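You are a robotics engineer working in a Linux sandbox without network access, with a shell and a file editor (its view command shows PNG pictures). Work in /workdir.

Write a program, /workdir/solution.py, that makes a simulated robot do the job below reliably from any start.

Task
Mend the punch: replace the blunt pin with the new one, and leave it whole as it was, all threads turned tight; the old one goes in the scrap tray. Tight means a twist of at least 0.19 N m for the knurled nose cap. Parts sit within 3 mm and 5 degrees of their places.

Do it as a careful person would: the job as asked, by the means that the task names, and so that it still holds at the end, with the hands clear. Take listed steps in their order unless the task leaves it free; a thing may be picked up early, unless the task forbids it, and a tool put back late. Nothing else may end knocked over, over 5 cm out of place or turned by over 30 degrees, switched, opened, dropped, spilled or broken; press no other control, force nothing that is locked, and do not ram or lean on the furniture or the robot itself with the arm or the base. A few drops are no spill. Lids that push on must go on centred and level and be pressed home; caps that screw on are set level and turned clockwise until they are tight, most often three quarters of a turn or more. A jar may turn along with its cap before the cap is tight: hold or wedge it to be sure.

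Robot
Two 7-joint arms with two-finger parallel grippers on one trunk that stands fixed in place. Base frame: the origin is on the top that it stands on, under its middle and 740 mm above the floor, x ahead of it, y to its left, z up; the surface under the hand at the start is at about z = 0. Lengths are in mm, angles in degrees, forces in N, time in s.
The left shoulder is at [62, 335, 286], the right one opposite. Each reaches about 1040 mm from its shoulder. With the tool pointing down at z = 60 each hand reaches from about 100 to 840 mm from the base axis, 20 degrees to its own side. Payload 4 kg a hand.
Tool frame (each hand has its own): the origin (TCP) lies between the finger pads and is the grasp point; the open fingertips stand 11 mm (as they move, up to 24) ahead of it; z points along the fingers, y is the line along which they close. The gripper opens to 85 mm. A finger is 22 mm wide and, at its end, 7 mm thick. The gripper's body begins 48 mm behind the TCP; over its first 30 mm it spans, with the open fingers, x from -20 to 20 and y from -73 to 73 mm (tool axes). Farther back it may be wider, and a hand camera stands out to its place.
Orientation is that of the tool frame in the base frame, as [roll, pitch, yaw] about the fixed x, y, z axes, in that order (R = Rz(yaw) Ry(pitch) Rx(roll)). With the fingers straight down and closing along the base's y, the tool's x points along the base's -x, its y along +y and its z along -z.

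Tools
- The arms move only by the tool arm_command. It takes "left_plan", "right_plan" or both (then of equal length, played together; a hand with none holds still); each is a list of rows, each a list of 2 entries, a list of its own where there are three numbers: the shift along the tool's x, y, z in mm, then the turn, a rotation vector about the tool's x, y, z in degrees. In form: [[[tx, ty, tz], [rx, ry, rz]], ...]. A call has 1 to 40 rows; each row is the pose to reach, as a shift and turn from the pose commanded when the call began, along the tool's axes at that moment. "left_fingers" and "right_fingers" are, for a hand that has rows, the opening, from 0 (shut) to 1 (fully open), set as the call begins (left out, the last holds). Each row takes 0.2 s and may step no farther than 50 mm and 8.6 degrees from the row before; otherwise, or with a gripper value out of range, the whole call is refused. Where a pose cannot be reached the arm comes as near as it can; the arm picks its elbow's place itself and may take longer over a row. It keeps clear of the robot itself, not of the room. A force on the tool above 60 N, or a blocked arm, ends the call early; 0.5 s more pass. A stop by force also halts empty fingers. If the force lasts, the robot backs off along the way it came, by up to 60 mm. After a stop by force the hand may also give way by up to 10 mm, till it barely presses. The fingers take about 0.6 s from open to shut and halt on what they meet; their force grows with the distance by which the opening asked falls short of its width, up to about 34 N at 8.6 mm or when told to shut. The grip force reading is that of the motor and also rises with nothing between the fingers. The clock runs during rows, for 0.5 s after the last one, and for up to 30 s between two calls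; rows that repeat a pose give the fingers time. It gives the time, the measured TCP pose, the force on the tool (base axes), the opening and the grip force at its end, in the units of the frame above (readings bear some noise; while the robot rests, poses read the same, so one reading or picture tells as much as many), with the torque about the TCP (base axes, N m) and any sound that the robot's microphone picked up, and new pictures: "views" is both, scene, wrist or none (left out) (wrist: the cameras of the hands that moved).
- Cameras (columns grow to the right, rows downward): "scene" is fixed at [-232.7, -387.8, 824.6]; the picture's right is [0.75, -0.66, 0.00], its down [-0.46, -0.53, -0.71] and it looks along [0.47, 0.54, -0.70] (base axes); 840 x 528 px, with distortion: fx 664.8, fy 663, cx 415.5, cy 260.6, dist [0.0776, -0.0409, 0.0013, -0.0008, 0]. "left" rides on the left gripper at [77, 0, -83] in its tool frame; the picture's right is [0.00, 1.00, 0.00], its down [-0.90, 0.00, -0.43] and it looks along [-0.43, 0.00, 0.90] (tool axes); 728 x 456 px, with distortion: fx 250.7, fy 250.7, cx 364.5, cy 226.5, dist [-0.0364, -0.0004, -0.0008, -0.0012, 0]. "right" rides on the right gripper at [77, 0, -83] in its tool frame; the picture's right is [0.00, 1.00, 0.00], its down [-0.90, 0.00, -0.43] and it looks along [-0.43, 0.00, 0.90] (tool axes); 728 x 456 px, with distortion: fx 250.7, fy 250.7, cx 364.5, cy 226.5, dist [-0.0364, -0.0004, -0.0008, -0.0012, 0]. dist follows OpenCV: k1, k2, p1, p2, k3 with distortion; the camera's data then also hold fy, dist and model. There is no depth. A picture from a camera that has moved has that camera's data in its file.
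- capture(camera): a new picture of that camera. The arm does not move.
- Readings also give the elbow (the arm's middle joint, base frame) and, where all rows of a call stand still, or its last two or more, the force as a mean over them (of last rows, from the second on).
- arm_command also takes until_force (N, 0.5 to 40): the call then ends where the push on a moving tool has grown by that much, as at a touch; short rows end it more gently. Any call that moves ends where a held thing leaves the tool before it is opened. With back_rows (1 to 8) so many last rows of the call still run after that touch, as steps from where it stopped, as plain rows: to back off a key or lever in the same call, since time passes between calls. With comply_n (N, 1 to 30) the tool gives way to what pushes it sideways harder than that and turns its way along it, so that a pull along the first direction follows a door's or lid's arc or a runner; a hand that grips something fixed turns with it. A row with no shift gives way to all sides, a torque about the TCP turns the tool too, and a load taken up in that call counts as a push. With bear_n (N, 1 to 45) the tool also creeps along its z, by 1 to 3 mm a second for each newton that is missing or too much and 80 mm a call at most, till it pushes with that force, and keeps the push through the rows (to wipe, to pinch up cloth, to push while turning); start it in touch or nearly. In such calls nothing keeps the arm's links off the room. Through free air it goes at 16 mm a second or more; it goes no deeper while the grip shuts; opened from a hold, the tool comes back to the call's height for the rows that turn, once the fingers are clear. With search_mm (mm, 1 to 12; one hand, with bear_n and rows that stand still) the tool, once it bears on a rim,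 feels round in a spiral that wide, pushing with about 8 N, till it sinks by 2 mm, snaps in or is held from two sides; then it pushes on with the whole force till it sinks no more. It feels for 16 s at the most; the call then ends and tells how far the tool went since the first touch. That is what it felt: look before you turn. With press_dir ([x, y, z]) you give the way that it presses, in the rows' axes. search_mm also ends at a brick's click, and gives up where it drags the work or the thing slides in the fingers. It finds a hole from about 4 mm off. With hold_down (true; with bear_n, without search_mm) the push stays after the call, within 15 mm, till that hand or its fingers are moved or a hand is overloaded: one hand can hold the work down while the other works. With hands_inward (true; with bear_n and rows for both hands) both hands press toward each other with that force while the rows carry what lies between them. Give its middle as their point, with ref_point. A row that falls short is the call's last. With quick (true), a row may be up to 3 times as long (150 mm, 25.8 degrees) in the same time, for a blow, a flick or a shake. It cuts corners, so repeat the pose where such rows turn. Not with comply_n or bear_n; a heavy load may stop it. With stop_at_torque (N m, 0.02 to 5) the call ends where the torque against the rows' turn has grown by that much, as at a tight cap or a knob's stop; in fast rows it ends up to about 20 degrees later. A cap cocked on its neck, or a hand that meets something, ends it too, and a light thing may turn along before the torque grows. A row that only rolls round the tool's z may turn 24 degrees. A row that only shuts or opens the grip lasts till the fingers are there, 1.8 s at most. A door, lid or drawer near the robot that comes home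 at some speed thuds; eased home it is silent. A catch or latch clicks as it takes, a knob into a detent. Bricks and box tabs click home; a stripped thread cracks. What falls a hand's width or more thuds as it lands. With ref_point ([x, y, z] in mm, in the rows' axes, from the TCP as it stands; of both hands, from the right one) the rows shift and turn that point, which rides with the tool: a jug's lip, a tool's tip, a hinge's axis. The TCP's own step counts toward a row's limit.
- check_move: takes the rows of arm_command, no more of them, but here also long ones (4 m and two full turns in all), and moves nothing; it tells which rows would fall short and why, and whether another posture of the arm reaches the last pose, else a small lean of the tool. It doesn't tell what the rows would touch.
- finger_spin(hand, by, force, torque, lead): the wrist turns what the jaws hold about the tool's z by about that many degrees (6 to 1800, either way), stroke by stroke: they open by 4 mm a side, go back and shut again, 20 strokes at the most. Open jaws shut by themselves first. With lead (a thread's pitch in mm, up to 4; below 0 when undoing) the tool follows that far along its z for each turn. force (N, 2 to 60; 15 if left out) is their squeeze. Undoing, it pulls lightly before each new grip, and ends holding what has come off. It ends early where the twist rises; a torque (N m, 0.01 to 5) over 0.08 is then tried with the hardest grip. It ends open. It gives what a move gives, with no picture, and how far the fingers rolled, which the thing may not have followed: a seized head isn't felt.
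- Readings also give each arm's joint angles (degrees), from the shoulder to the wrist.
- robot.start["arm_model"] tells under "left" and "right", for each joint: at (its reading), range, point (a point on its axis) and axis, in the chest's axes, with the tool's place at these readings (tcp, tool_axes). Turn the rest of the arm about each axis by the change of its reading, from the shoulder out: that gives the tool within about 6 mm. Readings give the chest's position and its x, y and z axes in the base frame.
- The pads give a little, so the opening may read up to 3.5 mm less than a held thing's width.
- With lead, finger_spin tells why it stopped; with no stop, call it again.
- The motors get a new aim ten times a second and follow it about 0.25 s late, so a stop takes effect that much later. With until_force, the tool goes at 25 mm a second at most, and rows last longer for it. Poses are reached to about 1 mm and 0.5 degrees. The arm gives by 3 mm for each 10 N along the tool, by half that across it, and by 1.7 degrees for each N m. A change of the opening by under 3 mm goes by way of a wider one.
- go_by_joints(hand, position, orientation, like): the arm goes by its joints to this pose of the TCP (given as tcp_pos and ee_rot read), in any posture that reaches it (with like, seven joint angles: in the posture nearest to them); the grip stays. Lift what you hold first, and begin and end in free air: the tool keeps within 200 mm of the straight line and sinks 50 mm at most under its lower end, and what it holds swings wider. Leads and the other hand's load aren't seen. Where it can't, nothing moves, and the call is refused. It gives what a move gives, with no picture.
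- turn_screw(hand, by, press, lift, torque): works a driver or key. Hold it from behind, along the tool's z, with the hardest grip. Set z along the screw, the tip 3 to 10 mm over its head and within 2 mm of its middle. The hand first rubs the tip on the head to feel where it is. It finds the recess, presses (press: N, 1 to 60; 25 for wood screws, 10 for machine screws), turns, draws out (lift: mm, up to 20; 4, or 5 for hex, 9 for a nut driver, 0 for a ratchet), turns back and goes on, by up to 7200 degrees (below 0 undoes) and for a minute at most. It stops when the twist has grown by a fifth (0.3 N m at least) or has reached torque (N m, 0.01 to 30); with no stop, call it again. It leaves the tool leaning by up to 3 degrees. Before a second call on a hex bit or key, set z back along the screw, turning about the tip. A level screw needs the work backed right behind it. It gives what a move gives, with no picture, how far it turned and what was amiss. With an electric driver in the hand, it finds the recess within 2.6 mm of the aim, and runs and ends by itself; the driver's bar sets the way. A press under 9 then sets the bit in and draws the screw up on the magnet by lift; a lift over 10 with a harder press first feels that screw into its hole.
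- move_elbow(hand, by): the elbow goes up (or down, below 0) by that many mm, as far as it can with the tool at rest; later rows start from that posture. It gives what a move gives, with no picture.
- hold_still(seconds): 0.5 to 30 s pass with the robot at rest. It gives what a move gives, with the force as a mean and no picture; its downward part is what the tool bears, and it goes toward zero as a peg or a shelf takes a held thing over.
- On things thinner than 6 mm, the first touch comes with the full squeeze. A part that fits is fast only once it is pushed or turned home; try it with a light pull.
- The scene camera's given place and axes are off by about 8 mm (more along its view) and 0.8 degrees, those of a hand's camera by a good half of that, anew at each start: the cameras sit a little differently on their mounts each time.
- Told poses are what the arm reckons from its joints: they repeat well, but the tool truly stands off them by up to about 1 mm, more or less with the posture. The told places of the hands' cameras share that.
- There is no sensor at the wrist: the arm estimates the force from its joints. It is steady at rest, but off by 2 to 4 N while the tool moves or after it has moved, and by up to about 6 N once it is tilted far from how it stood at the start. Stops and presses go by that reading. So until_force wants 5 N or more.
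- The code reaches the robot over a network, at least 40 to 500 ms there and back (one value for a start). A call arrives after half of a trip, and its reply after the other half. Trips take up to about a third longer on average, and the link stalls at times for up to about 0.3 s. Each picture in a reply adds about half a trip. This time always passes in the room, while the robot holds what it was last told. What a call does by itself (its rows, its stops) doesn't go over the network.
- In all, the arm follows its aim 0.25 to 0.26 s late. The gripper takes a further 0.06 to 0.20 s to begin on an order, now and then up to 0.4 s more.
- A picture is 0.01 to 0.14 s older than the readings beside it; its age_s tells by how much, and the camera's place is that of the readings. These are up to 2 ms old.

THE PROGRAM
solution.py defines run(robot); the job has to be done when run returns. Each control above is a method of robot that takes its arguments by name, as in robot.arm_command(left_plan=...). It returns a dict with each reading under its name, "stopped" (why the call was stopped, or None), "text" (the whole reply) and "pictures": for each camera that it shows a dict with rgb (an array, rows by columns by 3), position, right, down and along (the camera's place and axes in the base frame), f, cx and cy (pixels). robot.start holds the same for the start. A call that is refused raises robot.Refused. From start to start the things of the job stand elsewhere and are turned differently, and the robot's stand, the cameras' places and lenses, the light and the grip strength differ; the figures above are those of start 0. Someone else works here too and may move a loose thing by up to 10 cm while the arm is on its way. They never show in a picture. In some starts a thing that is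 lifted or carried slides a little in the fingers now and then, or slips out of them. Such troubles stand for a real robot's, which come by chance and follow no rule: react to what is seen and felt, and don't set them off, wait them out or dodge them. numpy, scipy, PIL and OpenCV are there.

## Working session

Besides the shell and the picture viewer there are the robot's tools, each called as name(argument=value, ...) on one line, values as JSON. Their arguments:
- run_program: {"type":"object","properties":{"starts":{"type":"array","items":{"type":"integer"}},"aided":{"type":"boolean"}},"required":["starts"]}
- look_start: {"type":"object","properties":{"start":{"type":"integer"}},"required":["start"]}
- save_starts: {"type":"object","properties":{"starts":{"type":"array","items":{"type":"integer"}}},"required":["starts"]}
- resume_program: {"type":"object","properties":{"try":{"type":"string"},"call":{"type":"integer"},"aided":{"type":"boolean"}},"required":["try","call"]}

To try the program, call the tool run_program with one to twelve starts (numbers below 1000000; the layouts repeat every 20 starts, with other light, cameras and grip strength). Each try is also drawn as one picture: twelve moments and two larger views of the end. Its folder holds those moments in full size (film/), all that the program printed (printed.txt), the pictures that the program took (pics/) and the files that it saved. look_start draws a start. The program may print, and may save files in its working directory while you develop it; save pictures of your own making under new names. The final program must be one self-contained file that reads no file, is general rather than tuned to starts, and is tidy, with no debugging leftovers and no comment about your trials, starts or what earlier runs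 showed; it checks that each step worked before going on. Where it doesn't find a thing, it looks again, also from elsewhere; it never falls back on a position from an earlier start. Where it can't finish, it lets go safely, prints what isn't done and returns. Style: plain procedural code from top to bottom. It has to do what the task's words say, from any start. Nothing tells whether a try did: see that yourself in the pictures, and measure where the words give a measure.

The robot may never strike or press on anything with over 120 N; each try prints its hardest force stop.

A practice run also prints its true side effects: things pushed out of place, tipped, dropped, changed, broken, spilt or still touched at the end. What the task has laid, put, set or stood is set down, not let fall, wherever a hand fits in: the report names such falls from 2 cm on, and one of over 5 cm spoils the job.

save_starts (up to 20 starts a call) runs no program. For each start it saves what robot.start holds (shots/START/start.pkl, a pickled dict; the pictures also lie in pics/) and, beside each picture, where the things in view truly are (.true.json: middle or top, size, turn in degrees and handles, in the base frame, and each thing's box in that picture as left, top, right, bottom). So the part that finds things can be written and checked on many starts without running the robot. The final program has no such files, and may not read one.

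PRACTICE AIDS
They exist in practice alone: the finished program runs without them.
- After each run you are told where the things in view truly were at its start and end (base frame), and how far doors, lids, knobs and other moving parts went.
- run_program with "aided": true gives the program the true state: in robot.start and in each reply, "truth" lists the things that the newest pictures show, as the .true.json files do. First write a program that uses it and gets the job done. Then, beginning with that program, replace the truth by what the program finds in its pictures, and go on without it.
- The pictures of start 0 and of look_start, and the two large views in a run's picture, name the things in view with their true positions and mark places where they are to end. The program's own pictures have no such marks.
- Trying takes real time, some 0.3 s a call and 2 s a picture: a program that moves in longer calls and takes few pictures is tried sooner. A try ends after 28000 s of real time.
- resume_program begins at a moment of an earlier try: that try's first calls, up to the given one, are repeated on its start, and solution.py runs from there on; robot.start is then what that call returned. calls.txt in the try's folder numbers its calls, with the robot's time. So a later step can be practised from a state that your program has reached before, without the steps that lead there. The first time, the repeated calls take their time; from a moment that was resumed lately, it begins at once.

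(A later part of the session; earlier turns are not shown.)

```bash
cd /workdir && cat src/50_look.py
```

```text
# ---------------------------------------------------------------- looking

def take_picture():
    hand = state["hand"]
    reply = state["robot"].capture(camera=hand)
    note_picture(hand, reply)  # dev
    return dict(new_view(hand, reply["pictures"][hand], finger_gap()), idx=len(DEV["meta"]) - 1)  # dev
    return new_view(hand, reply["pictures"][hand], finger_gap())


def look():
    return read_view(take_picture())


def pictures_round(point, offsets):
    """Pictures of a point from up to three sides, with the TCP at some offsets toward the camera's side."""
    hand, pictures = state["hand"], []
    outward = bearing(point - SHOULDER[hand])
    for side in (100.0, 0.0, -100.0):
        for offset in offsets:
            options = [(0.3 * height + 0.4 * abs(swing), hand, at(point, height) + offset * heading(outward + side + swing), outward + side + swing, 0.0, 0.0 * UP)
                       for height in (178.0, 215.0, 270.0, 340.0) for swing in (0.0, -20.0, 20.0)]
            if approach(ranked(options, finger_gap())):
                pictures.append(take_picture())
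    return pictures


def views_round(point, offset=20.0):
    """Views of a point from several sides; from the other hand if the working one is empty and doesn't get them."""
    views = [read_view(picture) for picture in pictures_round(point, (offset,))]
    other = next(hand for hand in HANDS if hand != state["hand"])
    if len(views) < 2 and not state["held"] and apart(point, SHOULDER[other]) < 680.0:
        use_hand(other)
        views = [read_view(picture) for picture in pictures_round(point, (offset,))]
    return views


def calibrate():
    """Find how the working hand's camera sits on its mount, and where this arm meets the punch's axis."""
    hand, pictures = state["hand"], []
    state["mount"][hand] = np.zeros(6)
    for offsets in ((-55.0, 5.0), (-80.0, -25.0)):
        pictures += pictures_round(state["punch"][0], offsets)
        fit = fit_mount(pictures, state["punch"][0])
        note('calibrate', hand, len(pictures), fit, truth_of('cap'))  # dev
        if fit:
            state["mount"][hand], state["punch by"][hand] = fit[0], fit[1:]
            state["pictures"] += pictures
            return
    raise Stuck("the screws of the punch's plate don't show")


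def sweep(places):
    """Pictures from high over the working hand's side of the table, at (x, y to that side, lean)."""
    pictures = []
    for x, y, lean in places:
        glide(np.array([x, SIDE[state["hand"]] * y, 350.0]), 0.0, lean)
        pictures.append(take_picture())
    return pictures


def survey():
    """Look over the table with both hands, and find the punch and the tray."""
    for hand in HANDS:
        state["hand"] = hand
        set_fingers(85.0)
        glide(at(aim()[0], max(aim()[0][2], 350.0)))
    for hand in HANDS if measured("left")[0][1] + measured("right")[0][1] > 0 else HANDS[::-1]:
        state["hand"] = hand
        go_home()
    for places in (((480, 260, 0), (480, 20, 25), (420, 20, 0), (240, 20, 0), (280, 260, 0)), ((560, 260, 25), (560, 60, 0), (330, 60, 15), (330, 330, -10))):
        for hand in HANDS:
            state["hand"] = hand
            pictures = sweep(places)
            state["hue"].setdefault(hand, table_hue(pictures))
            state["pictures"] += pictures
            glide(np.array([450.0, SIDE[hand] * 300.0, 350.0]), 0.0, 0.0)
        views = [read_view(picture) for picture in state["pictures"]]
        punch, state["tray"] = find_punch(views), find_tray(views, MAP_CENTRE, MAP_HALF)
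        if punch is not None and state["tray"]:
            state["punch"] = punch, state["tray"][1]
            return views
    raise Stuck("the punch or the scrap tray isn't in sight")


def seated(name, rise=0.0):
    """The pose of a part that is set on the punch."""
    return at(state["punch"][0], PARTS[name]["seat"] + rise), UP


def on_punch(name):
    return name in state["poses"] and apart(state["poses"][name][0], state["punch"][0]) < 28.0 and state["poses"][name][0][2] > 80.0


def stack_top():
    """The height of the punch with what is on it."""
    return max([76.0] + [state["poses"][name][0][2] + PARTS[name]["length"] / 2.0 for name in state["poses"] if on_punch(name)])


def in_tray(name):
    """Whether both ends of a part are inside the scrap tray and low down."""
    ends = along_part(name, *state["poses"][name])
    return within(ends, state["tray"], 66.0, 51.0).all() and ends[:, 2].max() < 27.0


def find_seated(name, views):
    """Note a part as seated on the punch if it shows there, and no better higher up; False if not."""
    shifts = np.array(list(itertools.product((-1.2, 0.0, 1.2), (-1.2, 0.0, 1.2), np.arange(-3.0, 30.0, 0.5))))
    scores = match(name, views, seated(name)[0] + shifts, UP) - 0.1 * (shifts[:, 2] > 5.0)
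    shown = scores.max() > (0.33 if "pin" in name else 0.5) and shifts[scores.argmax(), 2] <= 5.0
    note('on punch', name, scores.max(), shifts[scores.argmax(), 2], truth_of(name))  # dev
    if shown:
        state["poses"][name] = seated(name)
    return shown


def find_askew(name, views):
    """Note the pose of a part that is caught high or askew on the punch; False if it doesn't show there."""
    chance = np.random.default_rng(0)
    axes = unit(UP + chance.normal(0.0, [0.25, 0.25, 0.0], (3000, 3)))
    middles = at(state["punch"][0], stack_top()) + chance.uniform(-0.5, 0.6, (3000, 1)) * PARTS[name]["length"] * axes
    score, middle, axis = evolve(name, views, middles, axes, (3.0, 2.0, 2.0, 1.0, 1.0, 0.5, 0.5, 0.25, 0.0))
    shown = score > (0.45 if "pin" in name else 0.6) and middle[2] > 80.0
    note('askew', name, score, middle, axis, truth_of(name))  # dev
    if shown:
        state["poses"][name] = middle, axis
    return shown


def loose_parts():
    return [name for name in state["poses"] if not on_punch(name) and not in_tray(name)]


def missing(name, view):
    """Whether a picture shows that a loose part has gone from its place."""
    middle, axis = state["poses"][name]
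    shown = sample(view["free"], outline(name, view, middle[None], axis[None])[0]).mean() > 0.9
    if not shown or apart(middle, view["position"]) > 260.0 or not in_sight(middle, view["position"], name):
        return False
    score = match(name, [view], grid(middle, 5.0, 0.8, middle[2]).reshape(-1, 3), axis).max()
    note('  still', name, score, truth_of(name))  # dev
    return score < 0.35


def all_in_place(view):
    """Check the loose parts against a picture and search for those that have gone; False if any had."""
    gone = [(name, state["poses"].pop(name)[0]) for name in loose_parts() if missing(name, view)]
    for name, near in gone:
        search(name, near)
    return not gone


def search(name, near):
    """Find a part that isn't where it was: round a point first, then farther and farther off."""
    state["poses"].pop(name, None)
    if not state["held"]:
        set_fingers(85.0)
    punch, tried = state["punch"][0], []
    spots = [punch] + [punch + reach * heading(angle) for reach in (230.0, 460.0) for angle in (90.0, -90.0, 0.0, 45.0, -45.0, 135.0, -135.0)]
    for spot in [at(near, 0.0)] + [spot for spot in spots if spot[0] > -30.0 and apart(spot, near) > 60.0]:
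        views = views_round(spot)
        if dev_search(name, views, spot): return  # dev
        seat_free = not any(on_punch(other) and PARTS[other]["seat"] == PARTS[name]["seat"] for other in PARTS)
        if len(views) > 1 and apart(spot, punch) < 90.0 and (seat_free and find_seated(name, views) or find_askew(name, views)):
            return
        for fit in sightings(name, views, spot, 300.0)[:2] if views else []:
            note('sighting', name, fit, truth_of(name))  # dev
            if fit[0] < 0.5 or any(apart(fit[1], other[1]) < 20.0 for other in tried):
                continue
            if apart(fit[1], spot) > 70.0:
                closer = views_round(fit[1])
                fit = (sightings(name, closer, fit[1], 60.0) + [(0.0, *fit[1:])])[0] if len(closer) > 1 else fit
                note('  closer', name, fit, truth_of(name))  # dev
            tried.append(fit)
            if fit[0] > 0.72:
                state["poses"][name] = fit[1:]
                return
    best = max(tried, key=lambda fit: fit[0], default=[0.0])
    if best[0] < 0.55:
        raise Stuck("the %s isn't in sight" % name)
    state["poses"][name] = best[1:]


def check_tray():
    """Look at the tray from where the hand is; False if it has been moved."""
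    middle, turn = state["tray"]
    seen = find_tray([look()], middle, 45.0)
    return bool(seen) and apart(seen[0], middle) < 16.0 and abs(wrap(2.0 * (seen[1] - turn))) < 30.0


def locate_tray():
    """Find the tray anew from above."""
    for spot in (state["tray"][0], (state["tray"][0] + state["punch"][0]) / 2.0):
        seen = find_tray(views_round(spot, -40.0), state["tray"][0], 210.0)
        if seen:
            state["tray"] = seen
            return
    raise Stuck("the scrap tray isn't in sight")
```

```bash
cd /workdir && cat src/60_job.py
```

```text
# ---------------------------------------------------------------- taking parts

def grasp_position(name, offset, width, axes):
    """Where the TCP must be for the pads to close on a place along a part as it rests, clear of the ground."""
    middle, axis = state["poses"][name]
    point = middle + offset * axis
    headroom = (point[2] - floor_height(point) - 1.5 - 11.0 * abs(axes[2, 0])) / -axes[2, 2]
    return point - (fingertip(width) - min(PARTS[name]["bite"], headroom)) * axes[:, 2]


def on_collar(name, position, axes):
    """Whether the pads would meet a pin's collar."""
    middle, axis = state["poses"][name]
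    local = (middle - 17.0 * axis + np.linspace(-9.0, 9.0, 3)[:, None] * np.cross(axis, axes[:, 1]) - position) @ axes
    return "pin" in name and ((np.abs(local[:, 0]) < 12.5) & (local[:, 2] < fingertip(12.0) + 2.0)).any()


def upright_lean(name, axis):
    """The lean that stands a part upright whose axis is given in the tool frame; the spring and the bush have no top."""
    if abs(axis[1]) > 0.7:
        return 110.0
    lean = math.degrees(math.atan2(axis[0], -axis[2]))
    return wrap(2.0 * (lean - 20.0)) / 2.0 + 20.0 if name in ("spring", "bush") else lean


def level_lean(name, axis):
    """The lean that lays a part level whose axis is given in the tool frame."""
    return wrap(2.0 * (upright_lean(name, axis) + 70.0)) / 2.0 + 20.0


def lean_price(lean):
    """The price of having to set a part down at a lean."""
    return 0.7 * abs(lean) if -47.0 <= lean <= 68.0 else 200.0


def way_in(position, axes, direction, gap, top=0.0):
    """The shift along a direction that takes the hand from a pose to above all loose parts, and above a given top."""
    return direction * max(0.0, max(SAFE_HEIGHT, top + 16.0) - position[2] - hang(axes, gap)) / direction[2]


def grasp_options(name, width):
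    """Ways to take a part with the pads flat on its sides, or on its ends if the width is its length.

    A grasp is dear if the part must be laid down again before it can be stood upright, or if it is like one that failed.
    """
    part, axis, loose = PARTS[name], state["poses"][name][1], not on_punch(name)
    leans = LEANS if loose else (-40.0, -25.0) if name == "old pin" else (0.0,)
    offsets = part["grips"][:1] if not loose else (0.0,) if width != part["width"] else part["grips"]
    target, options = state["tray" if name == "old pin" else "punch"][0], []
    for yaw, lean, offset in itertools.product(bearing(axis) + YAWS, leans, offsets):
        axes = tool_axes(yaw, lean)
        position, upright, level = grasp_position(name, offset, width, axes), upright_lean(name, axes.T @ axis), level_lean(name, axes.T @ axis)
        skew = abs(axes[:, 1] @ axis) if width == part["width"] else np.linalg.norm(np.cross(axes[:, 1], axis))
        if skew > 0.12 or on_collar(name, position, axes):
            continue
        cost = lean_price(level * 0.7) + abs(offset) if name == "old pin" else min(lean_price(upright), 150.0 + lean_price(level)) + 8.0 * offsets.index(offset)
        cost += 0.3 * abs(lean) + sum(40.0 * ((axes.T @ failed).trace() > 2.7) for failed in state["failed"])
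        if loose and not in_sight(state["poses"][name][0], position + axes @ CAMERA, name):
            cost += 40.0
        way = way_in(position, axes, -axes[:, 2], width + 16.0, 0.0 if loose else stack_top())
        for hand in HANDS if loose else [state["main"]]:
            onward = min(300.0, strain(hand, at(target, 120.0), tool_axes(bearing(target - SHOULDER[hand]), 0.0)))
            options.append((cost + onward + turning_cost(hand, yaw), hand, position, yaw, lean, way))
    return options


def reach_part(name):
    """Go to the way in of the best grasp and set the fingers; narrow openings and the part's ends come last. The grasp and its width."""
    part = PARTS[name]
    ways = [(part["width"], 16.0), (part["width"], 8.0)]
    if "pin" not in name and abs(state["poses"][name][1][2]) < 0.3:
        ways += [(part["length"], 16.0), (part["length"], 8.0)]
    for width, spare in ways:
        chosen = approach(ranked(grasp_options(name, width), width + spare, name))
        if chosen:
            set_fingers(width + spare)
            return *chosen, width
    raise Blocked("the %s can't be reached" % name)


def follow(name, position, yaw):
    """Look at a loose part again and carry a grasp along with its exact pose; None if it or another has been moved."""
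    view, (middle, axis) = look(), state["poses"][name]
    if in_sight(middle, view["position"], name) and not confirm_part(name, view, 12.0):
        search(name, middle)
        return None
    if not all_in_place(view):
        return None
    spin = wrap(bearing(state["poses"][name][1]) - bearing(axis))
    return state["poses"][name][0] + Rotation.from_euler("z", spin, degrees=True).apply(position - middle), yaw + spin


def grip(name, width):
    """Shut the fingers on a part and note how it sits in them; False if they met something else."""
    position, axes = measured(state["hand"])
    set_fingers(0.0)
    if abs(finger_gap() - width) > 3.5:
        return False
    middle, axis = state["poses"].pop(name)
    axis = unit(axes.T @ axis * ([1.0, 0.0, 1.0] if width == PARTS[name]["width"] else [0.0, 1.0, 0.0]))
    if (tool_axes(0.0, upright_lean(name, axis)) @ axis)[2] < -0.5:
        axis = -axis
    state["held"], state["width"], state["failed"] = (name, axes.T @ (middle - position) * [1.0, 0.0, 1.0], axis), width, []
    return True


def held_pose():
    """The held part's pose in the base frame."""
    position, axes = measured(state["hand"])
    return position + axes @ state["held"][1], axes @ state["held"][2]


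def draw_off():
    """Draw the held part straight up off the punch, from as deep as its seat."""
    name = state["held"][0]
    if not move(aim()[0] + (stack_top() + 16.0 + slack() - along_part(name, *seated(name))[0, 2]) * UP, step=4.0, until_force=25):
        raise Stuck("the %s doesn't come off the punch" % name)


def back_off():
    """Draw the hand back along its own axis to above the loose parts."""
    position, axes = state["aim"][state["hand"]]
    way = way_in(position, axes, -axes[:, 2], finger_gap())
    move(position - max(45.0, np.linalg.norm(way)) * axes[:, 2], step=20.0)


def pick(name):
    """Take a part from the punch or the table; False if it wasn't as expected, in which case it has been found anew."""
    loose = not on_punch(name)
    position, yaw, lean, width = reach_part(name)
    opening = finger_gap()
    if loose:
        grasp = follow(name, position, yaw)
        if not grasp:
            return False
        position, yaw = grasp
    axes = tool_axes(yaw, lean)
    glide(position + axes[:, 2] * ((aim()[0] - position) @ axes[:, 2]), yaw, lean)
    if feel_to(position) and grip(name, width):
        if loose:
            move(aim()[0] + 8.0 * UP, step=4.0)
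            back_off()
        else:
            draw_off()
        return True
    state["failed"].append(axes)
    set_fingers(opening)
    back_off()
    search(name, state["poses"][name][0])
    return False


# ---------------------------------------------------------------- putting parts down

def let_go():
    """Open the fingers, note where the part was left, and draw back."""
    name = state["held"][0]
    state["poses"][name], state["held"] = held_pose(), None
    set_fingers(state["width"] + 16.0)
    back_off()


def setting(point, yaw, lean):
    """The TCP's pose and way in with which the held part comes down on the ground with its middle over a point."""
    axes = tool_axes(yaw, lean)
    position = at(point - axes @ state["held"][1], floor_height(point) - hang(axes, state["width"]))
    return position, yaw, lean, way_in(position, axes, UP, state["width"])


def set_down(position, leeway):
    """Lower the held part to a position until it is borne, and let go; False if it met something more than a leeway higher up."""
    feel_to(position + 12.0 * UP)
    move(position - 8.0 * UP, step=2.0, until_force=6)
    if aim()[0][2] > position[2] + leeway:
        return False
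    let_go()
    return True


def parking_spots():
    """The best bare spots of the table with their prices: near the punch and in easy reach, but well away from all other things."""
    hand, punch, others = state["hand"], state["punch"][0], [state["poses"][name][0] for name in loose_parts()]
    spots = grid(punch, 300.0, 25.0, 0.0).reshape(-1, 3)
    bare = ndimage.minimum_filter(ndimage.uniform_filter(state["bare"], 3), 13)[map_cells(spots)[:2]] > 0.5
    rooms = np.minimum(solid_clearance(spots + 5.0 * UP), room_clearance(spots + 5.0 * UP))
    priced = []
    for spot, room in zip(spots[bare & (rooms > 45.0)], rooms[bare & (rooms > 45.0)]):
        crowding = sum(max(0.0, 120.0 - apart(spot, other)) for other in others) + max(0.0, 170.0 - apart(spot, state["tray"][0]))
        reach = min(100.0, strain(hand, at(spot, 35.0), tool_axes(bearing(spot - SHOULDER[hand]), 0.0)))
        priced.append((0.15 * apart(spot, punch) + 0.5 * (crowding + reach + max(0.0, 80.0 - room) + max(0.0, 190.0 - spot[0])), spot))
    return sorted(priced, key=lambda entry: entry[0])[:80]


def regrasp_price(name, spot, top):
    """The price of the leaning grasp that can stand a part upright which lies at a spot with its top toward a bearing."""
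    options = []
    for yaw, lean, shift in ((top, -35.0, 22.0), (top + 180.0, 55.0, 31.0)):
        position, way = at(spot, 25.0) + shift * heading(top), -130.0 * tool_axes(yaw, lean)[:, 2]
        options.append((0.5 * max(0.0, 220.0 - position[0] - way[0]), state["main"], position, yaw, lean, way))
    return min((option[0] for option in ranked(options, PARTS[name]["opening"])), default=300.0)


def parking_options():
    """Ways to put the held part on the table: upright if the hand can lean so, or else lying so that a leaning grasp can follow."""
    hand, (name, _, axis) = state["hand"], state["held"]
    upright = lean_price(upright_lean(name, axis)) < 100.0
    lean = upright_lean(name, axis) if upright else level_lean(name, axis)
    for (price, spot), yaw in itertools.product(parking_spots(), YAWS[::3]):
        position, way = setting(spot, yaw, lean)[::3]
        if strain(hand, position, tool_axes(yaw, lean)) < math.inf:
            onward = 0.0 if upright else regrasp_price(name, spot, bearing(tool_axes(yaw, lean) @ axis))
            yield price + onward + turning_cost(hand, yaw), hand, position, yaw, lean, way


def set_aside():
    """Put the held part on a bare spot of the table that hasn't been tried, and see that it stays there."""
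    name = state["held"][0]
    for _ in range(4):
        chosen = approach(ranked(parking_options(), state["width"] + 16.0))
        if not chosen:
            break
        if not all_in_place(look()):
            continue
        state["bare"][map_cells(grid(held_pose()[0], 8.0, 4.0, 0.0).reshape(-1, 3))[:2]] = 0.0
        if set_down(chosen[0], slack() + 22.0):
            state["poses"][name] = settled(name, *state["poses"][name])
            if not confirm_part(name, look(), 8.0):
                search(name, state["poses"][name][0])
            return
    raise Stuck("there is no room to set the %s down" % name)


def scrap():
    """Lay the held pin in the tray, as flat as the tray's rim lets the hand come; set it aside for a new grasp if that fails."""
    hand, (name, _, axis) = state["hand"], state["held"]
    level = level_lean(name, axis)
    for _ in range(3):
        middle, turn = state["tray"]
        options = [(20.0 * abs(math.sin(math.radians(swing))) + 0.5 * abs(level + tilt) + 0.1 * abs(tilt), hand, *setting(middle, turn + swing, level + tilt))
                   for swing in YAWS for tilt in (-28.0, -15.0, 0.0, 15.0, 28.0)]
        chosen = approach(ranked(options, PARTS[name]["opening"], load=True))
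        if not chosen:
            break
        if check_tray() and set_down(chosen[0], 14.0):
            score, *pose = best_near(name, [look()], state["poses"][name][0])[1]
            state["poses"][name] = pose
            note('in tray', score, pose, truth_of(name))  # dev
            if score < 0.7 or not in_tray(name):
                search(name, middle)
            return
        locate_tray()
    set_aside()


def fit():
    """Set the held part on the punch, feeling for its seat; set it aside if it is held the wrong way for that."""
    hand, (name, middle, axis) = state["hand"], state["held"]
    lean, seat = upright_lean(name, axis), seated(name)[0]
    way = (stack_top() + 10.0 + slack() + PARTS[name]["length"] / 2.0 - seat[2]) * UP
    options = [(turning_cost(hand, yaw), hand, seat + 6.0 * UP - tool_axes(yaw, lean) @ middle, yaw, lean, way) for yaw in YAWS]
    stack = {other: state["poses"].pop(other) for other in list(state["poses"]) if on_punch(other)}
    best = ranked(options, PARTS[name]["opening"]) if lean_price(lean) < 100.0 else []
    state["poses"].update(stack)
    chosen = approach(best)
    if not chosen:
        return set_aside()
    look()  # dev
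    position = chosen[0] - 6.0 * UP
    position = position + dev_offset(name)  # dev
    dev_perch(position)  # dev
    glide(at(position, aim()[0][2]))
    move(position - 6.0 * UP, step=3.0, until_force=7)
    if aim()[0][2] > position[2] + 2.5:
        down = state["aim"][hand][1].T @ -UP
        play([state["aim"][hand]] * 3, bear_n=6, search_mm=5, press_dir=down.tolist())
    note('fit', name, aim()[0] - position)  # dev
    if aim()[0][2] > position[2] + 14.0:
        if name == "cap" and aim()[0][2] > position[2] + 40.0:
            state["held"] = name, middle, -axis
        draw_off()
        return set_aside()
    let_go()
    if not find_seated(name, [look()]):
        search(name, seat)


# ---------------------------------------------------------------- the cap's thread

def cap_height():
    """The TCP's height for turning the cap where it now is on its thread."""
    return grasp_position("cap", PARTS["cap"]["grips"][0], PARTS["cap"]["width"], tool_axes(0.0, 0.0))[2]


def cap_rise():
    """How far the cap stands over the place where its thread begins."""
    return state["poses"]["cap"][0][2] - PARTS["cap"]["seat"]


def reach_cap(side):
    """Bring the main hand's open fingers round the cap, rolled to one end of a stroke."""
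    hand = state["main"]
    use_hand(hand)
    outward, position = bearing(state["punch"][0] - SHOULDER[hand]), at(state["punch"][0], cap_height())
    options = [(abs(shift), hand, position, outward + shift + side * STROKE / 2.0, 0.0, (180.0 - position[2]) * UP) for shift in (0.0, 30.0, -30.0)]
    if not approach(ranked(options, PARTS["cap"]["opening"], "cap")):
        raise Stuck("the cap can't be reached")
    set_fingers(PARTS["cap"]["opening"])
    glide(at(position, 165.0))
    if not feel_to(position):
        raise Stuck("something is in the way of the cap")


def turn_cap(angle, pace, shift, **options):
    """Grip the cap, turn it and then pull or press a little; False if the turn was stopped."""
    yaw = aim()[1]
    free = roll(angle, pace, aim()[0][2] + shift, 0.0, **options)
    if abs(finger_gap() - PARTS["cap"]["width"]) > 3.5:
        raise Stuck("the fingers don't meet the cap")
    state["poses"]["cap"] = seated("cap", np.clip(cap_rise() + THREAD_PITCH * wrap(aim()[1] - yaw) / 360.0, -THREAD_LENGTH, 0.0))
    return free


def roll_back(yaw):
    """Let go of the cap and roll back to the beginning of a stroke."""
    roll(wrap(yaw - aim()[1]) + 0.01, height=cap_height(), gap=PARTS["cap"]["opening"])
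    if apart(measured(state["hand"])[0], state["punch"][0]) > 1.2:
        glide(at(state["punch"][0], cap_height()), yaw, 0.0)


def unscrew_cap():
    """Turn the cap off stroke by stroke, until a light pull lifts it, and draw it off."""
    reach_cap(-1.0)
    yaw = aim()[1]
    for stroke in range(22):
        before = measured(state["hand"])[0][2]
        turn_cap(STROKE, 12.0 if stroke == 0 else 22.0, 5.0 if stroke >= 7 else 0.0)
        if measured(state["hand"])[0][2] - before > 3.4:
            state["poses"]["cap"] = seated("cap", cap_rise() + 4.0)
            if grip("cap", PARTS["cap"]["width"]):
                draw_off()
                return True
        roll_back(yaw)
    raise Stuck("the cap doesn't come loose")


def twist():
    """The torque with which the cap resists being turned clockwise, as read."""
    return state["reply"][state["hand"] + "_wrist_torque"][2]


def tighten(yaw):
    """Turn the cap on in small steps, let go and roll back; True if it bore a twist that shows it tight."""
    set_fingers(0.0)
    rest = twist()
    for _ in range(14):
        roll(-1.5)
        if twist() - rest > TIGHT_TWIST + 0.1:
            break
    loaded = twist()
    set_fingers(PARTS["cap"]["opening"])
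    note('tight', rest, loaded, twist())  # dev
    borne = loaded - twist()
    roll_back(yaw)
    return borne > TIGHT_TWIST


def screw_cap_on():
    """Run the cap down, slowly toward the end of its thread, until it has twice proved tight, and see that it is down."""
    reach_cap(1.0)
    yaw = aim()[1]
    for stroke in range(20):
        to_go = cap_rise() + THREAD_LENGTH
        free = turn_cap(-STROKE, 22.0 if to_go > 1.0 else 6.0, -1.0, stop_at_torque=0.3)
        note('turned', stroke, free, to_go, twist())  # dev
        roll_back(yaw)
        if (not free or to_go < 0.1) and tighten(yaw) and tighten(yaw):
            back_off()
            scores = match("cap", [look()], np.array([seated("cap", -THREAD_LENGTH - 1.0)[0], seated("cap")[0]]), UP)
            note('down', scores, truth_of('cap'))  # dev
            if stroke < 6 and scores[0] < scores[1]:
                raise Stuck("the cap has jammed high on its thread")
            return
    raise Stuck("the cap doesn't come tight")


# ---------------------------------------------------------------- the job

def choose_hand():
    """The hand that reaches both the punch and the tray most easily."""
    punch, (tray, turn) = state["punch"][0], state["tray"]

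    def price(hand):
        laying = min(strain(hand, at(tray, 45.0), tool_axes(turn + end, 22.0)) for end in (0.0, 180.0))
        return strain(hand, at(punch, 105.0), tool_axes(bearing(punch - SHOULDER[hand]), 0.0)) + laying + 0.1 * apart(punch, SHOULDER[hand])

    return min(HANDS, key=price)


def prepare():
    """Find everything, choose the hand that does the work, and stow the other."""
    views = survey()
    state["main"] = choose_hand()
    state["hand"] = next(hand for hand in HANDS if hand != state["main"])
    stow()
    state["hand"] = state["main"]
    state["poses"] = {name: seated(name) for name in ("old pin", "cap")}
    map_room(views, 0.0)
    use_hand(state["main"])
    views = [read_view(picture) for picture in state["pictures"]]
    own = [view for view in views if view["hand"] == state["main"]]
    state["tray"] = find_tray(own, state["tray"][0], 60.0) or state["tray"]
    state["poses"] = {name: seated(name, -THREAD_LENGTH * (name == "cap")) for name in ("old pin", "spring", "bush", "cap")}
    map_room(views, 130.0)
    dev_search("new pin", own, state["punch"][0])  # dev
    fits = sightings("new pin", own, state["punch"][0], 420.0)
    note('first sight', fits[:2], truth_of("new pin"))  # dev
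    if fits and fits[0][0] > 0.8:
        state["poses"]["new pin"] = fits[0][1:]
    else:
        search("new pin", fits[0][1] if fits else state["punch"][0])
    map_room(views, 0.0)


def off_punch(name):
    return not on_punch(name)


def on_seat(name):
    return np.linalg.norm(state["poses"][name][0] - seated(name)[0]) < 5.0


def transfer(name, put, done, may_clear=True):
    """Take a part and put it down until it is seen to be where it belongs; find it after a drop, and clear away a part that blocks it."""
    near = state["punch"][0]
    for _ in range(10):
        if name not in state["poses"]:
            search(name, near)
        if done(name):
            return
        try:
            if unscrew_cap() if name == "cap" and on_punch(name) and cap_rise() < -4.0 else pick(name):
                put()
        except Dropped:
            near, state["held"] = held_pose()[0], None
            note('DROPPED', name, near)  # dev
        except Blocked:
            place = state["poses"][name][0]
            distance, neighbour = min(((apart(state["poses"][other][0], place), other) for other in loose_parts() if other != name), default=(math.inf, None))
            if distance > 90.0 or not may_clear:
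                raise
            note('CLEAR', neighbour, distance)  # dev
            transfer(neighbour, set_aside, lambda other: apart(state["poses"][other][0], place) > distance + 20.0, False)
    raise Stuck("the %s doesn't get where it belongs" % name)


def give_up():
    """Set down what is held and raise the hand."""
    try:
        if state["held"]:
            set_aside()
    except (Stuck, Dropped, state["robot"].Refused):
        pass
    if state["held"]:
        state["held"] = None
        feel_to(at(aim()[0], 25.0))
    set_fingers(60.0)
    move(at(aim()[0], max(aim()[0][2], 300.0)))


def run(robot):
    state.clear()
    state.update(robot=robot, reply=robot.start, hand="left", held=None, failed=[], pictures=[], poses={}, hue={}, mount={})
    state.update({"aim": {hand: measured(hand) for hand in HANDS}, "punch by": {}})
    steps = [("find the punch, the tray and the new pin", prepare)]
    steps += [("take the %s off" % name, functools.partial(transfer, name, set_aside, off_punch)) for name in ("cap", "bush", "spring")]
    steps += [("scrap the old pin", functools.partial(transfer, "old pin", scrap, in_tray))]
    steps += [("fit the %s" % name, functools.partial(transfer, name, fit, on_seat)) for name in ("new pin", "spring", "bush", "cap")]
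    steps += [("tighten the cap", screw_cap_on)]
    steps = dev_steps(steps)  # dev
    for number, (label, step) in enumerate(steps):
        note('=====', label)  # dev
        try:
            step()
        except (Stuck, robot.Refused) as trouble:
            note('STUCK', trouble)  # dev
            if DEV.get("go on"): give_up(); continue  # dev
            print("Stopped: %s. Not done: %s." % (trouble, "; ".join(label for label, _ in steps[number:])))
            return give_up()
    glide(at(aim()[0], 260.0))
    print("The punch is mended and the old pin is in the scrap tray.")
```

```bash
cd /workdir && cat src/30_room.py && cat tmp/fk.py && cat tmp/ed.py && cat build.py && cat tmp/ev.sh tmp/tr.sh
```

```text
# ---------------------------------------------------------------- clearance

def within(points, place, half_length, half_width):
    """Whether points lie over a rectangle that is given by its middle and turn."""
    offsets = points - place[0]
    return (np.abs(offsets @ heading(place[1])) < half_length) & (np.abs(offsets @ heading(place[1] + 90.0)) < half_width)


def floor_height(points):
    """The height of the punch's block or plate, the tray's floor or the table under points."""
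    return 24.0 * within(points, state["punch"], 32.0, 28.0) + 12.0 * within(points, state["punch"], 60.0, 45.0) + 4.0 * within(points, state["tray"], 63.0, 48.0)


def map_room(views, least):
    """Keep a field of distances to all that stands about, has no model of its own and is of some least height."""
    heights, cells = height_map(views), grid(MAP_CENTRE, MAP_HALF, MAP_PITCH, 0.0)
    modelled = (cells[..., 0] < 125.0) | within(cells, state["punch"], 95.0, 80.0) | within(cells, state["tray"], 115.0, 85.0)
    for name, pose in state["poses"].items():
        for point in along_part(name, *pose, 9):
            modelled |= np.linalg.norm((cells - point)[..., :2], axis=2) < 16.0
    heights[modelled] = 0.0
    blobs, count = ndimage.label(heights > 0)
    slight = (np.bincount(blobs.ravel()) * MAP_PITCH ** 2 < 400.0) | (ndimage.maximum(heights, blobs, np.arange(count + 1)) < least)
    heights[slight[blobs]] = 0.0
    beside = {level: cv2.distanceTransform((heights < level).astype(np.uint8), cv2.DIST_L2, 5) * MAP_PITCH for level in MAP_LEVELS[1:]}
    state["room"] = np.dstack([np.min([np.maximum(distance, height - level) for level, distance in beside.items()], 0)
                               for height in np.arange(0.0, 440.0, MAP_PITCH).tolist()]).astype(np.float16)
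    state["bare"] = share(views, "table", cells)


def map_cells(points):
    """The map's indices for an array of points."""
    corner = at(MAP_CENTRE, MAP_HALF) - MAP_HALF
    return tuple(np.clip(np.round((points - corner) / MAP_PITCH).astype(int), 0, np.array(state["room"].shape) - 1).T)


def room_clearance(points):
    return state["room"][map_cells(points)].astype(float)


def solid_clearance(points, skip=None):
    """For each point, about how far it is from the robot's stand, the punch, the tray and the parts."""
    punch, (tray, turn) = state["punch"], state["tray"]
    boxes = [(*punch, 60.0, 45.0, 0.0, 12.0), (*punch, 34.0, 30.0, 0.0, 36.0), (np.array([-20.0, 0.0, 0.0]), 0.0, 90.0, 27.0, 83.0, 108.0)]
    for sign in (-1.0, 1.0):
        boxes.append((tray + sign * 63.0 * heading(turn), turn, 2.5, 50.0, 0.0, 28.0))
        boxes.append((tray + sign * 48.0 * heading(turn + 90.0), turn, 65.0, 2.5, 0.0, 28.0))
    rods = [(punch[0], UP, 15.0, 76.0), (np.zeros(3), UP, 49.0, 83.0), (105.0 * UP, np.array([-0.26, 0.0, 0.966]), 25.0, 700.0)]
    rods += [(at(SHOULDER[hand], 0.0), UP, 58.0, 340.0) for hand in HANDS]
    rods += [(along_part(name, *pose)[0], pose[1], PARTS[name]["radius"], PARTS[name]["length"]) for name, pose in state["poses"].items() if name != skip]
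    distances = []
    for middle, angle, length, width, low, high in boxes:
        offset = points - middle
        distances.append(np.max([np.abs(offset @ heading(angle)) - length, np.abs(offset @ heading(angle + 90.0)) - width, low - offset[:, 2], offset[:, 2] - high], 0))
    for foot, axis, radius, length in rods:
        along = (points - foot) @ axis
        distances.append(np.max([np.linalg.norm(points - foot - along[:, None] * axis, axis=1) - radius, -along, along - length], 0))
    return np.min(distances, 0)


@functools.lru_cache
def hand_points(gap):
    """Points all over the fingers, palm, camera and wrist, in the tool frame."""
    half, tip = gap / 2.0, fingertip(gap)
    blocks = [((-11, 11), (half, half + 8), (tip - 10, tip), 8), ((-11, 11), (half, half + 14), (tip - 42, tip - 10), 11),
              ((-19, 19), (half, half + 33), (-48, tip - 42), 13), ((-20, 20), (0, 60 + 0.36 * half), (-98, -48), 14),
              ((-56, -30), (0, 18), (-125, -80), 18), ((38, 102), (0, 15), (-126, -80), 16), ((38, 84), (0, 47), (-175, -136), 16),
              ((-38, 38), (0, 38), (-240, -98), 20), ((-50, 50), (0, 50), (-360, -240), 26)]
    points = []
    for *spans, pitch in blocks:
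        block = np.stack(np.meshgrid(*[np.linspace(low, high, math.ceil((high - low) / pitch) + 1) for low, high in spans]), -1)
        block[1:-1, 1:-1, 1:-1] = np.nan
        points.append(block[~np.isnan(block[..., 0])])
    points = np.concatenate(points)
    return np.concatenate([points, points * [1.0, -1.0, 1.0]])


def held_points():
    """Points all over the held part, in the tool frame."""
    name, middle, axis = state["held"]
    across = np.array([0.0, 1.0, 0.0]), np.cross(axis, [0.0, 1.0, 0.0])
    profile = np.array(PARTS[name]["profile"], float).T
    stations = np.r_[profile[0], np.linspace(0.0, profile[0, -1], 6)]
    return np.array([middle + (station - profile[0, -1] / 2.0) * axis + np.interp(station, *profile) * (math.cos(angle) * across[0] + math.sin(angle) * across[1])
                     for station in stations for angle in np.arange(8) * math.pi / 4])


def slack():
    """How much lower than it was gripped the held part may hang after sliding in the fingers."""
    return 0.3 * PARTS[state["held"][0]]["length"]


def hang(axes, gap):
    """The height of the lowest point of the hand and what it holds, over the TCP."""
    local = np.concatenate([hand_points(round(gap)), held_points()]) if state["held"] else hand_points(round(gap))
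    return (local @ axes[2]).min()


def in_sight(point, eye, skip=None):
    """Whether nothing known stands between a place and a point."""
    line = np.linspace(point, eye, 30)[2:]
    return solid_clearance(line, skip).min() > 0.0 and room_clearance(line[line[:, 2] > 60.0]).min(initial=1.0) > 0.0


def clearance(hand, poses, gap, skip=None, load=False):
    """The least room round a hand and its forearm, and with load round what it holds, over some poses of the tool."""
    local = hand_points(round(gap))
    points = np.concatenate([position + local @ axes.T for position, axes in poses])
    lowest = points[np.tile(local[:, 2] < -30.0, len(poses)), 2].min()
    if load and state["held"]:
        carried = np.concatenate([position + held_points() @ axes.T for position, axes in poses])
        points = np.concatenate([points, carried, carried - slack() * UP])
    wrists = [position - WRIST_LENGTH * axes[:, 2] for position, axes in poses]
    forearm = np.concatenate([np.linspace(wrist, top_elbow(hand, wrist), 6) for wrist in wrists])
    return min(room_clearance(points).min(), solid_clearance(points, skip).min(), lowest, room_clearance(forearm).min() - 60.0)


def top_elbow(hand, wrist):
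    """Where the elbow is when it stands as high as it can for a place of the wrist."""
    reach = np.linalg.norm(wrist - SHOULDER[hand])
    line = (wrist - SHOULDER[hand]) / reach
    along = min(UPPER_ARM, (UPPER_ARM ** 2 - FOREARM ** 2 + reach ** 2) / (2.0 * reach))
    upward = UP - line[2] * line
    return SHOULDER[hand] + along * line + math.sqrt(UPPER_ARM ** 2 - along ** 2) * upward / max(np.linalg.norm(upward), 1e-6)


def strain(hand, position, axes):
    """How near a pose is to the ends of the arm's reach and of its wrist's bend and roll; infinite beyond them."""
    wrist = position - WRIST_LENGTH * axes[:, 2]
    reach, outward = np.linalg.norm(wrist - SHOULDER[hand]), bearing(wrist - SHOULDER[hand])
    if not 250.0 < reach < 715.0:
        return math.inf
    forearm = wrist - top_elbow(hand, wrist)
    bend = math.degrees(math.atan2(forearm @ heading(outward), -forearm[2]) - math.atan2(axes[:, 2] @ heading(outward), -axes[2, 2]))
    if not 4.0 < bend < 118.0:
        return math.inf
    roll = abs(wrap(yaw_and_lean(axes)[0] - bearing(position - SHOULDER[hand])))
    return max(0.0, 285.0 - reach) * 0.6 + max(0.0, reach - 600.0) * 0.3 + max(0.0, 25.0 - bend) + max(0.0, roll - 120.0) * 0.5


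import pickle,numpy as np,re,glob
from scipy.spatial.transform import Rotation as R
S=pickle.load(open('/workdir/shots/11/start.pkl','rb'))
def fk(hand,q):
    m=S['arm_model'][hand]; P=np.array(m['point']+[m['tcp']],float); A=np.array(m['axis'],float)
    for i in range(7):
        r=R.from_rotvec(A[i]/np.linalg.norm(A[i])*(q[i]-m['at'][i]),degrees=True)
        P[i+1:]=P[i]+r.apply(P[i+1:]-P[i]); A[i+1:]=r.apply(A[i+1:]) if i<6 else A[i+1:]
    return P+[0,0,286]
def joints(run):
    for l in open(run+'/log.txt'):
        m=re.search(r'mv (\w) \[(.*?)\].* j \[(.*?)\]',l)
        if m: yield ('left' if m[1]=='l' else 'right'),np.array(m[3].split(),float),l
if __name__=='__main__':
    np.set_printoptions(precision=0,suppress=True)
    print(fk('left',[34,-11,25,79,11,68,-7]))
    for run in sorted(glob.glob('/workdir/runs/0[23]*')):
        n=int(run.split('start')[1])
        if not glob.glob(run+'/log.txt'): continue
        E={'left':[],'right':[]}
        for h,q,l in joints(run): E[h].append(fk(h,q)[3])
        if n%20==11 or run.split('/')[-1][:3] in('030','031'): print(run.split('/')[-1],n%20,*[(h,np.min(e,0),np.max(e,0)) for h,e in E.items() if e])
import re
def sub(f,a,b,n=1):
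    f='/workdir/src/'+f; s=open(f).read(); assert s.count(a)>=1,('missing',a[:60]); assert n==0 or s.count(a)==n,('count',s.count(a),a[:60]); open(f,'w').write(s.replace(a,b))
def func(f,name,new):
    f='/workdir/src/'+f; s=open(f).read()
    m=re.search(r'^(@[^\n]*\n)?def %s\(.*?(?=^\S|\Z)'%name,s,re.S|re.M) 
    i=s.index('def %s('%name); j=s.index('\n',i)
    k=re.search(r'^\S',s[j:],re.M); e=j+k.start() if k else len(s)
    open(f,'w').write(s[:i]+(new.strip('\n')+'\n\n\n' if new.strip() else '')+s[e:])
import glob,sys
src=''.join(open(f).read() for f in sorted(glob.glob('/workdir/src/[0-9]*.py')))
if 'final' in sys.argv:
    src=''.join(l for l in src.splitlines(True) if not l.rstrip().endswith('# dev'))
else:
    src+=open('/workdir/src/dev.py').read()
open('/workdir/solution.py','w').write(src)
compile(src,'solution.py','exec'); print(len(src.splitlines()),'lines')
#!/bin/bash
# short event view of a run's log
grep -v '  mv\|  pic\|  still\|  elbow\|approach\|route\|turned\| tray (\|true pose' /workdir/runs/$1/log.txt | sed 's/ yaw -\?[0-9.]*$//; s/^\([0-9]*\)\/[0-9]*/\1/' | cut -c1-${2:-150}
#!/bin/bash
# troubles only
for d in /workdir/runs/$1; do r=$(basename $d); echo "## $r"; bash /workdir/tmp/ev.sh $r ${2:-150} | awk '/=====/{next} /calibrate|first sight/{next} /SEARCH new pin/ && !s {s=1; next} /confirm/{ if ($0 ~ /pin/) sc=$5; else sc=$4; if (sc>0.6) next} /on punch/{ if ($0 ~ /pin/) sc=$6; else sc=$5; if (sc>0.45) next} / fit /{ n=split($0,a,/[][ ]+/); if (a[n-1]<3 && a[n-1]>-3) next} /in tray/{ if ($4>0.75) next} /down/{next} {print}'; done
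```

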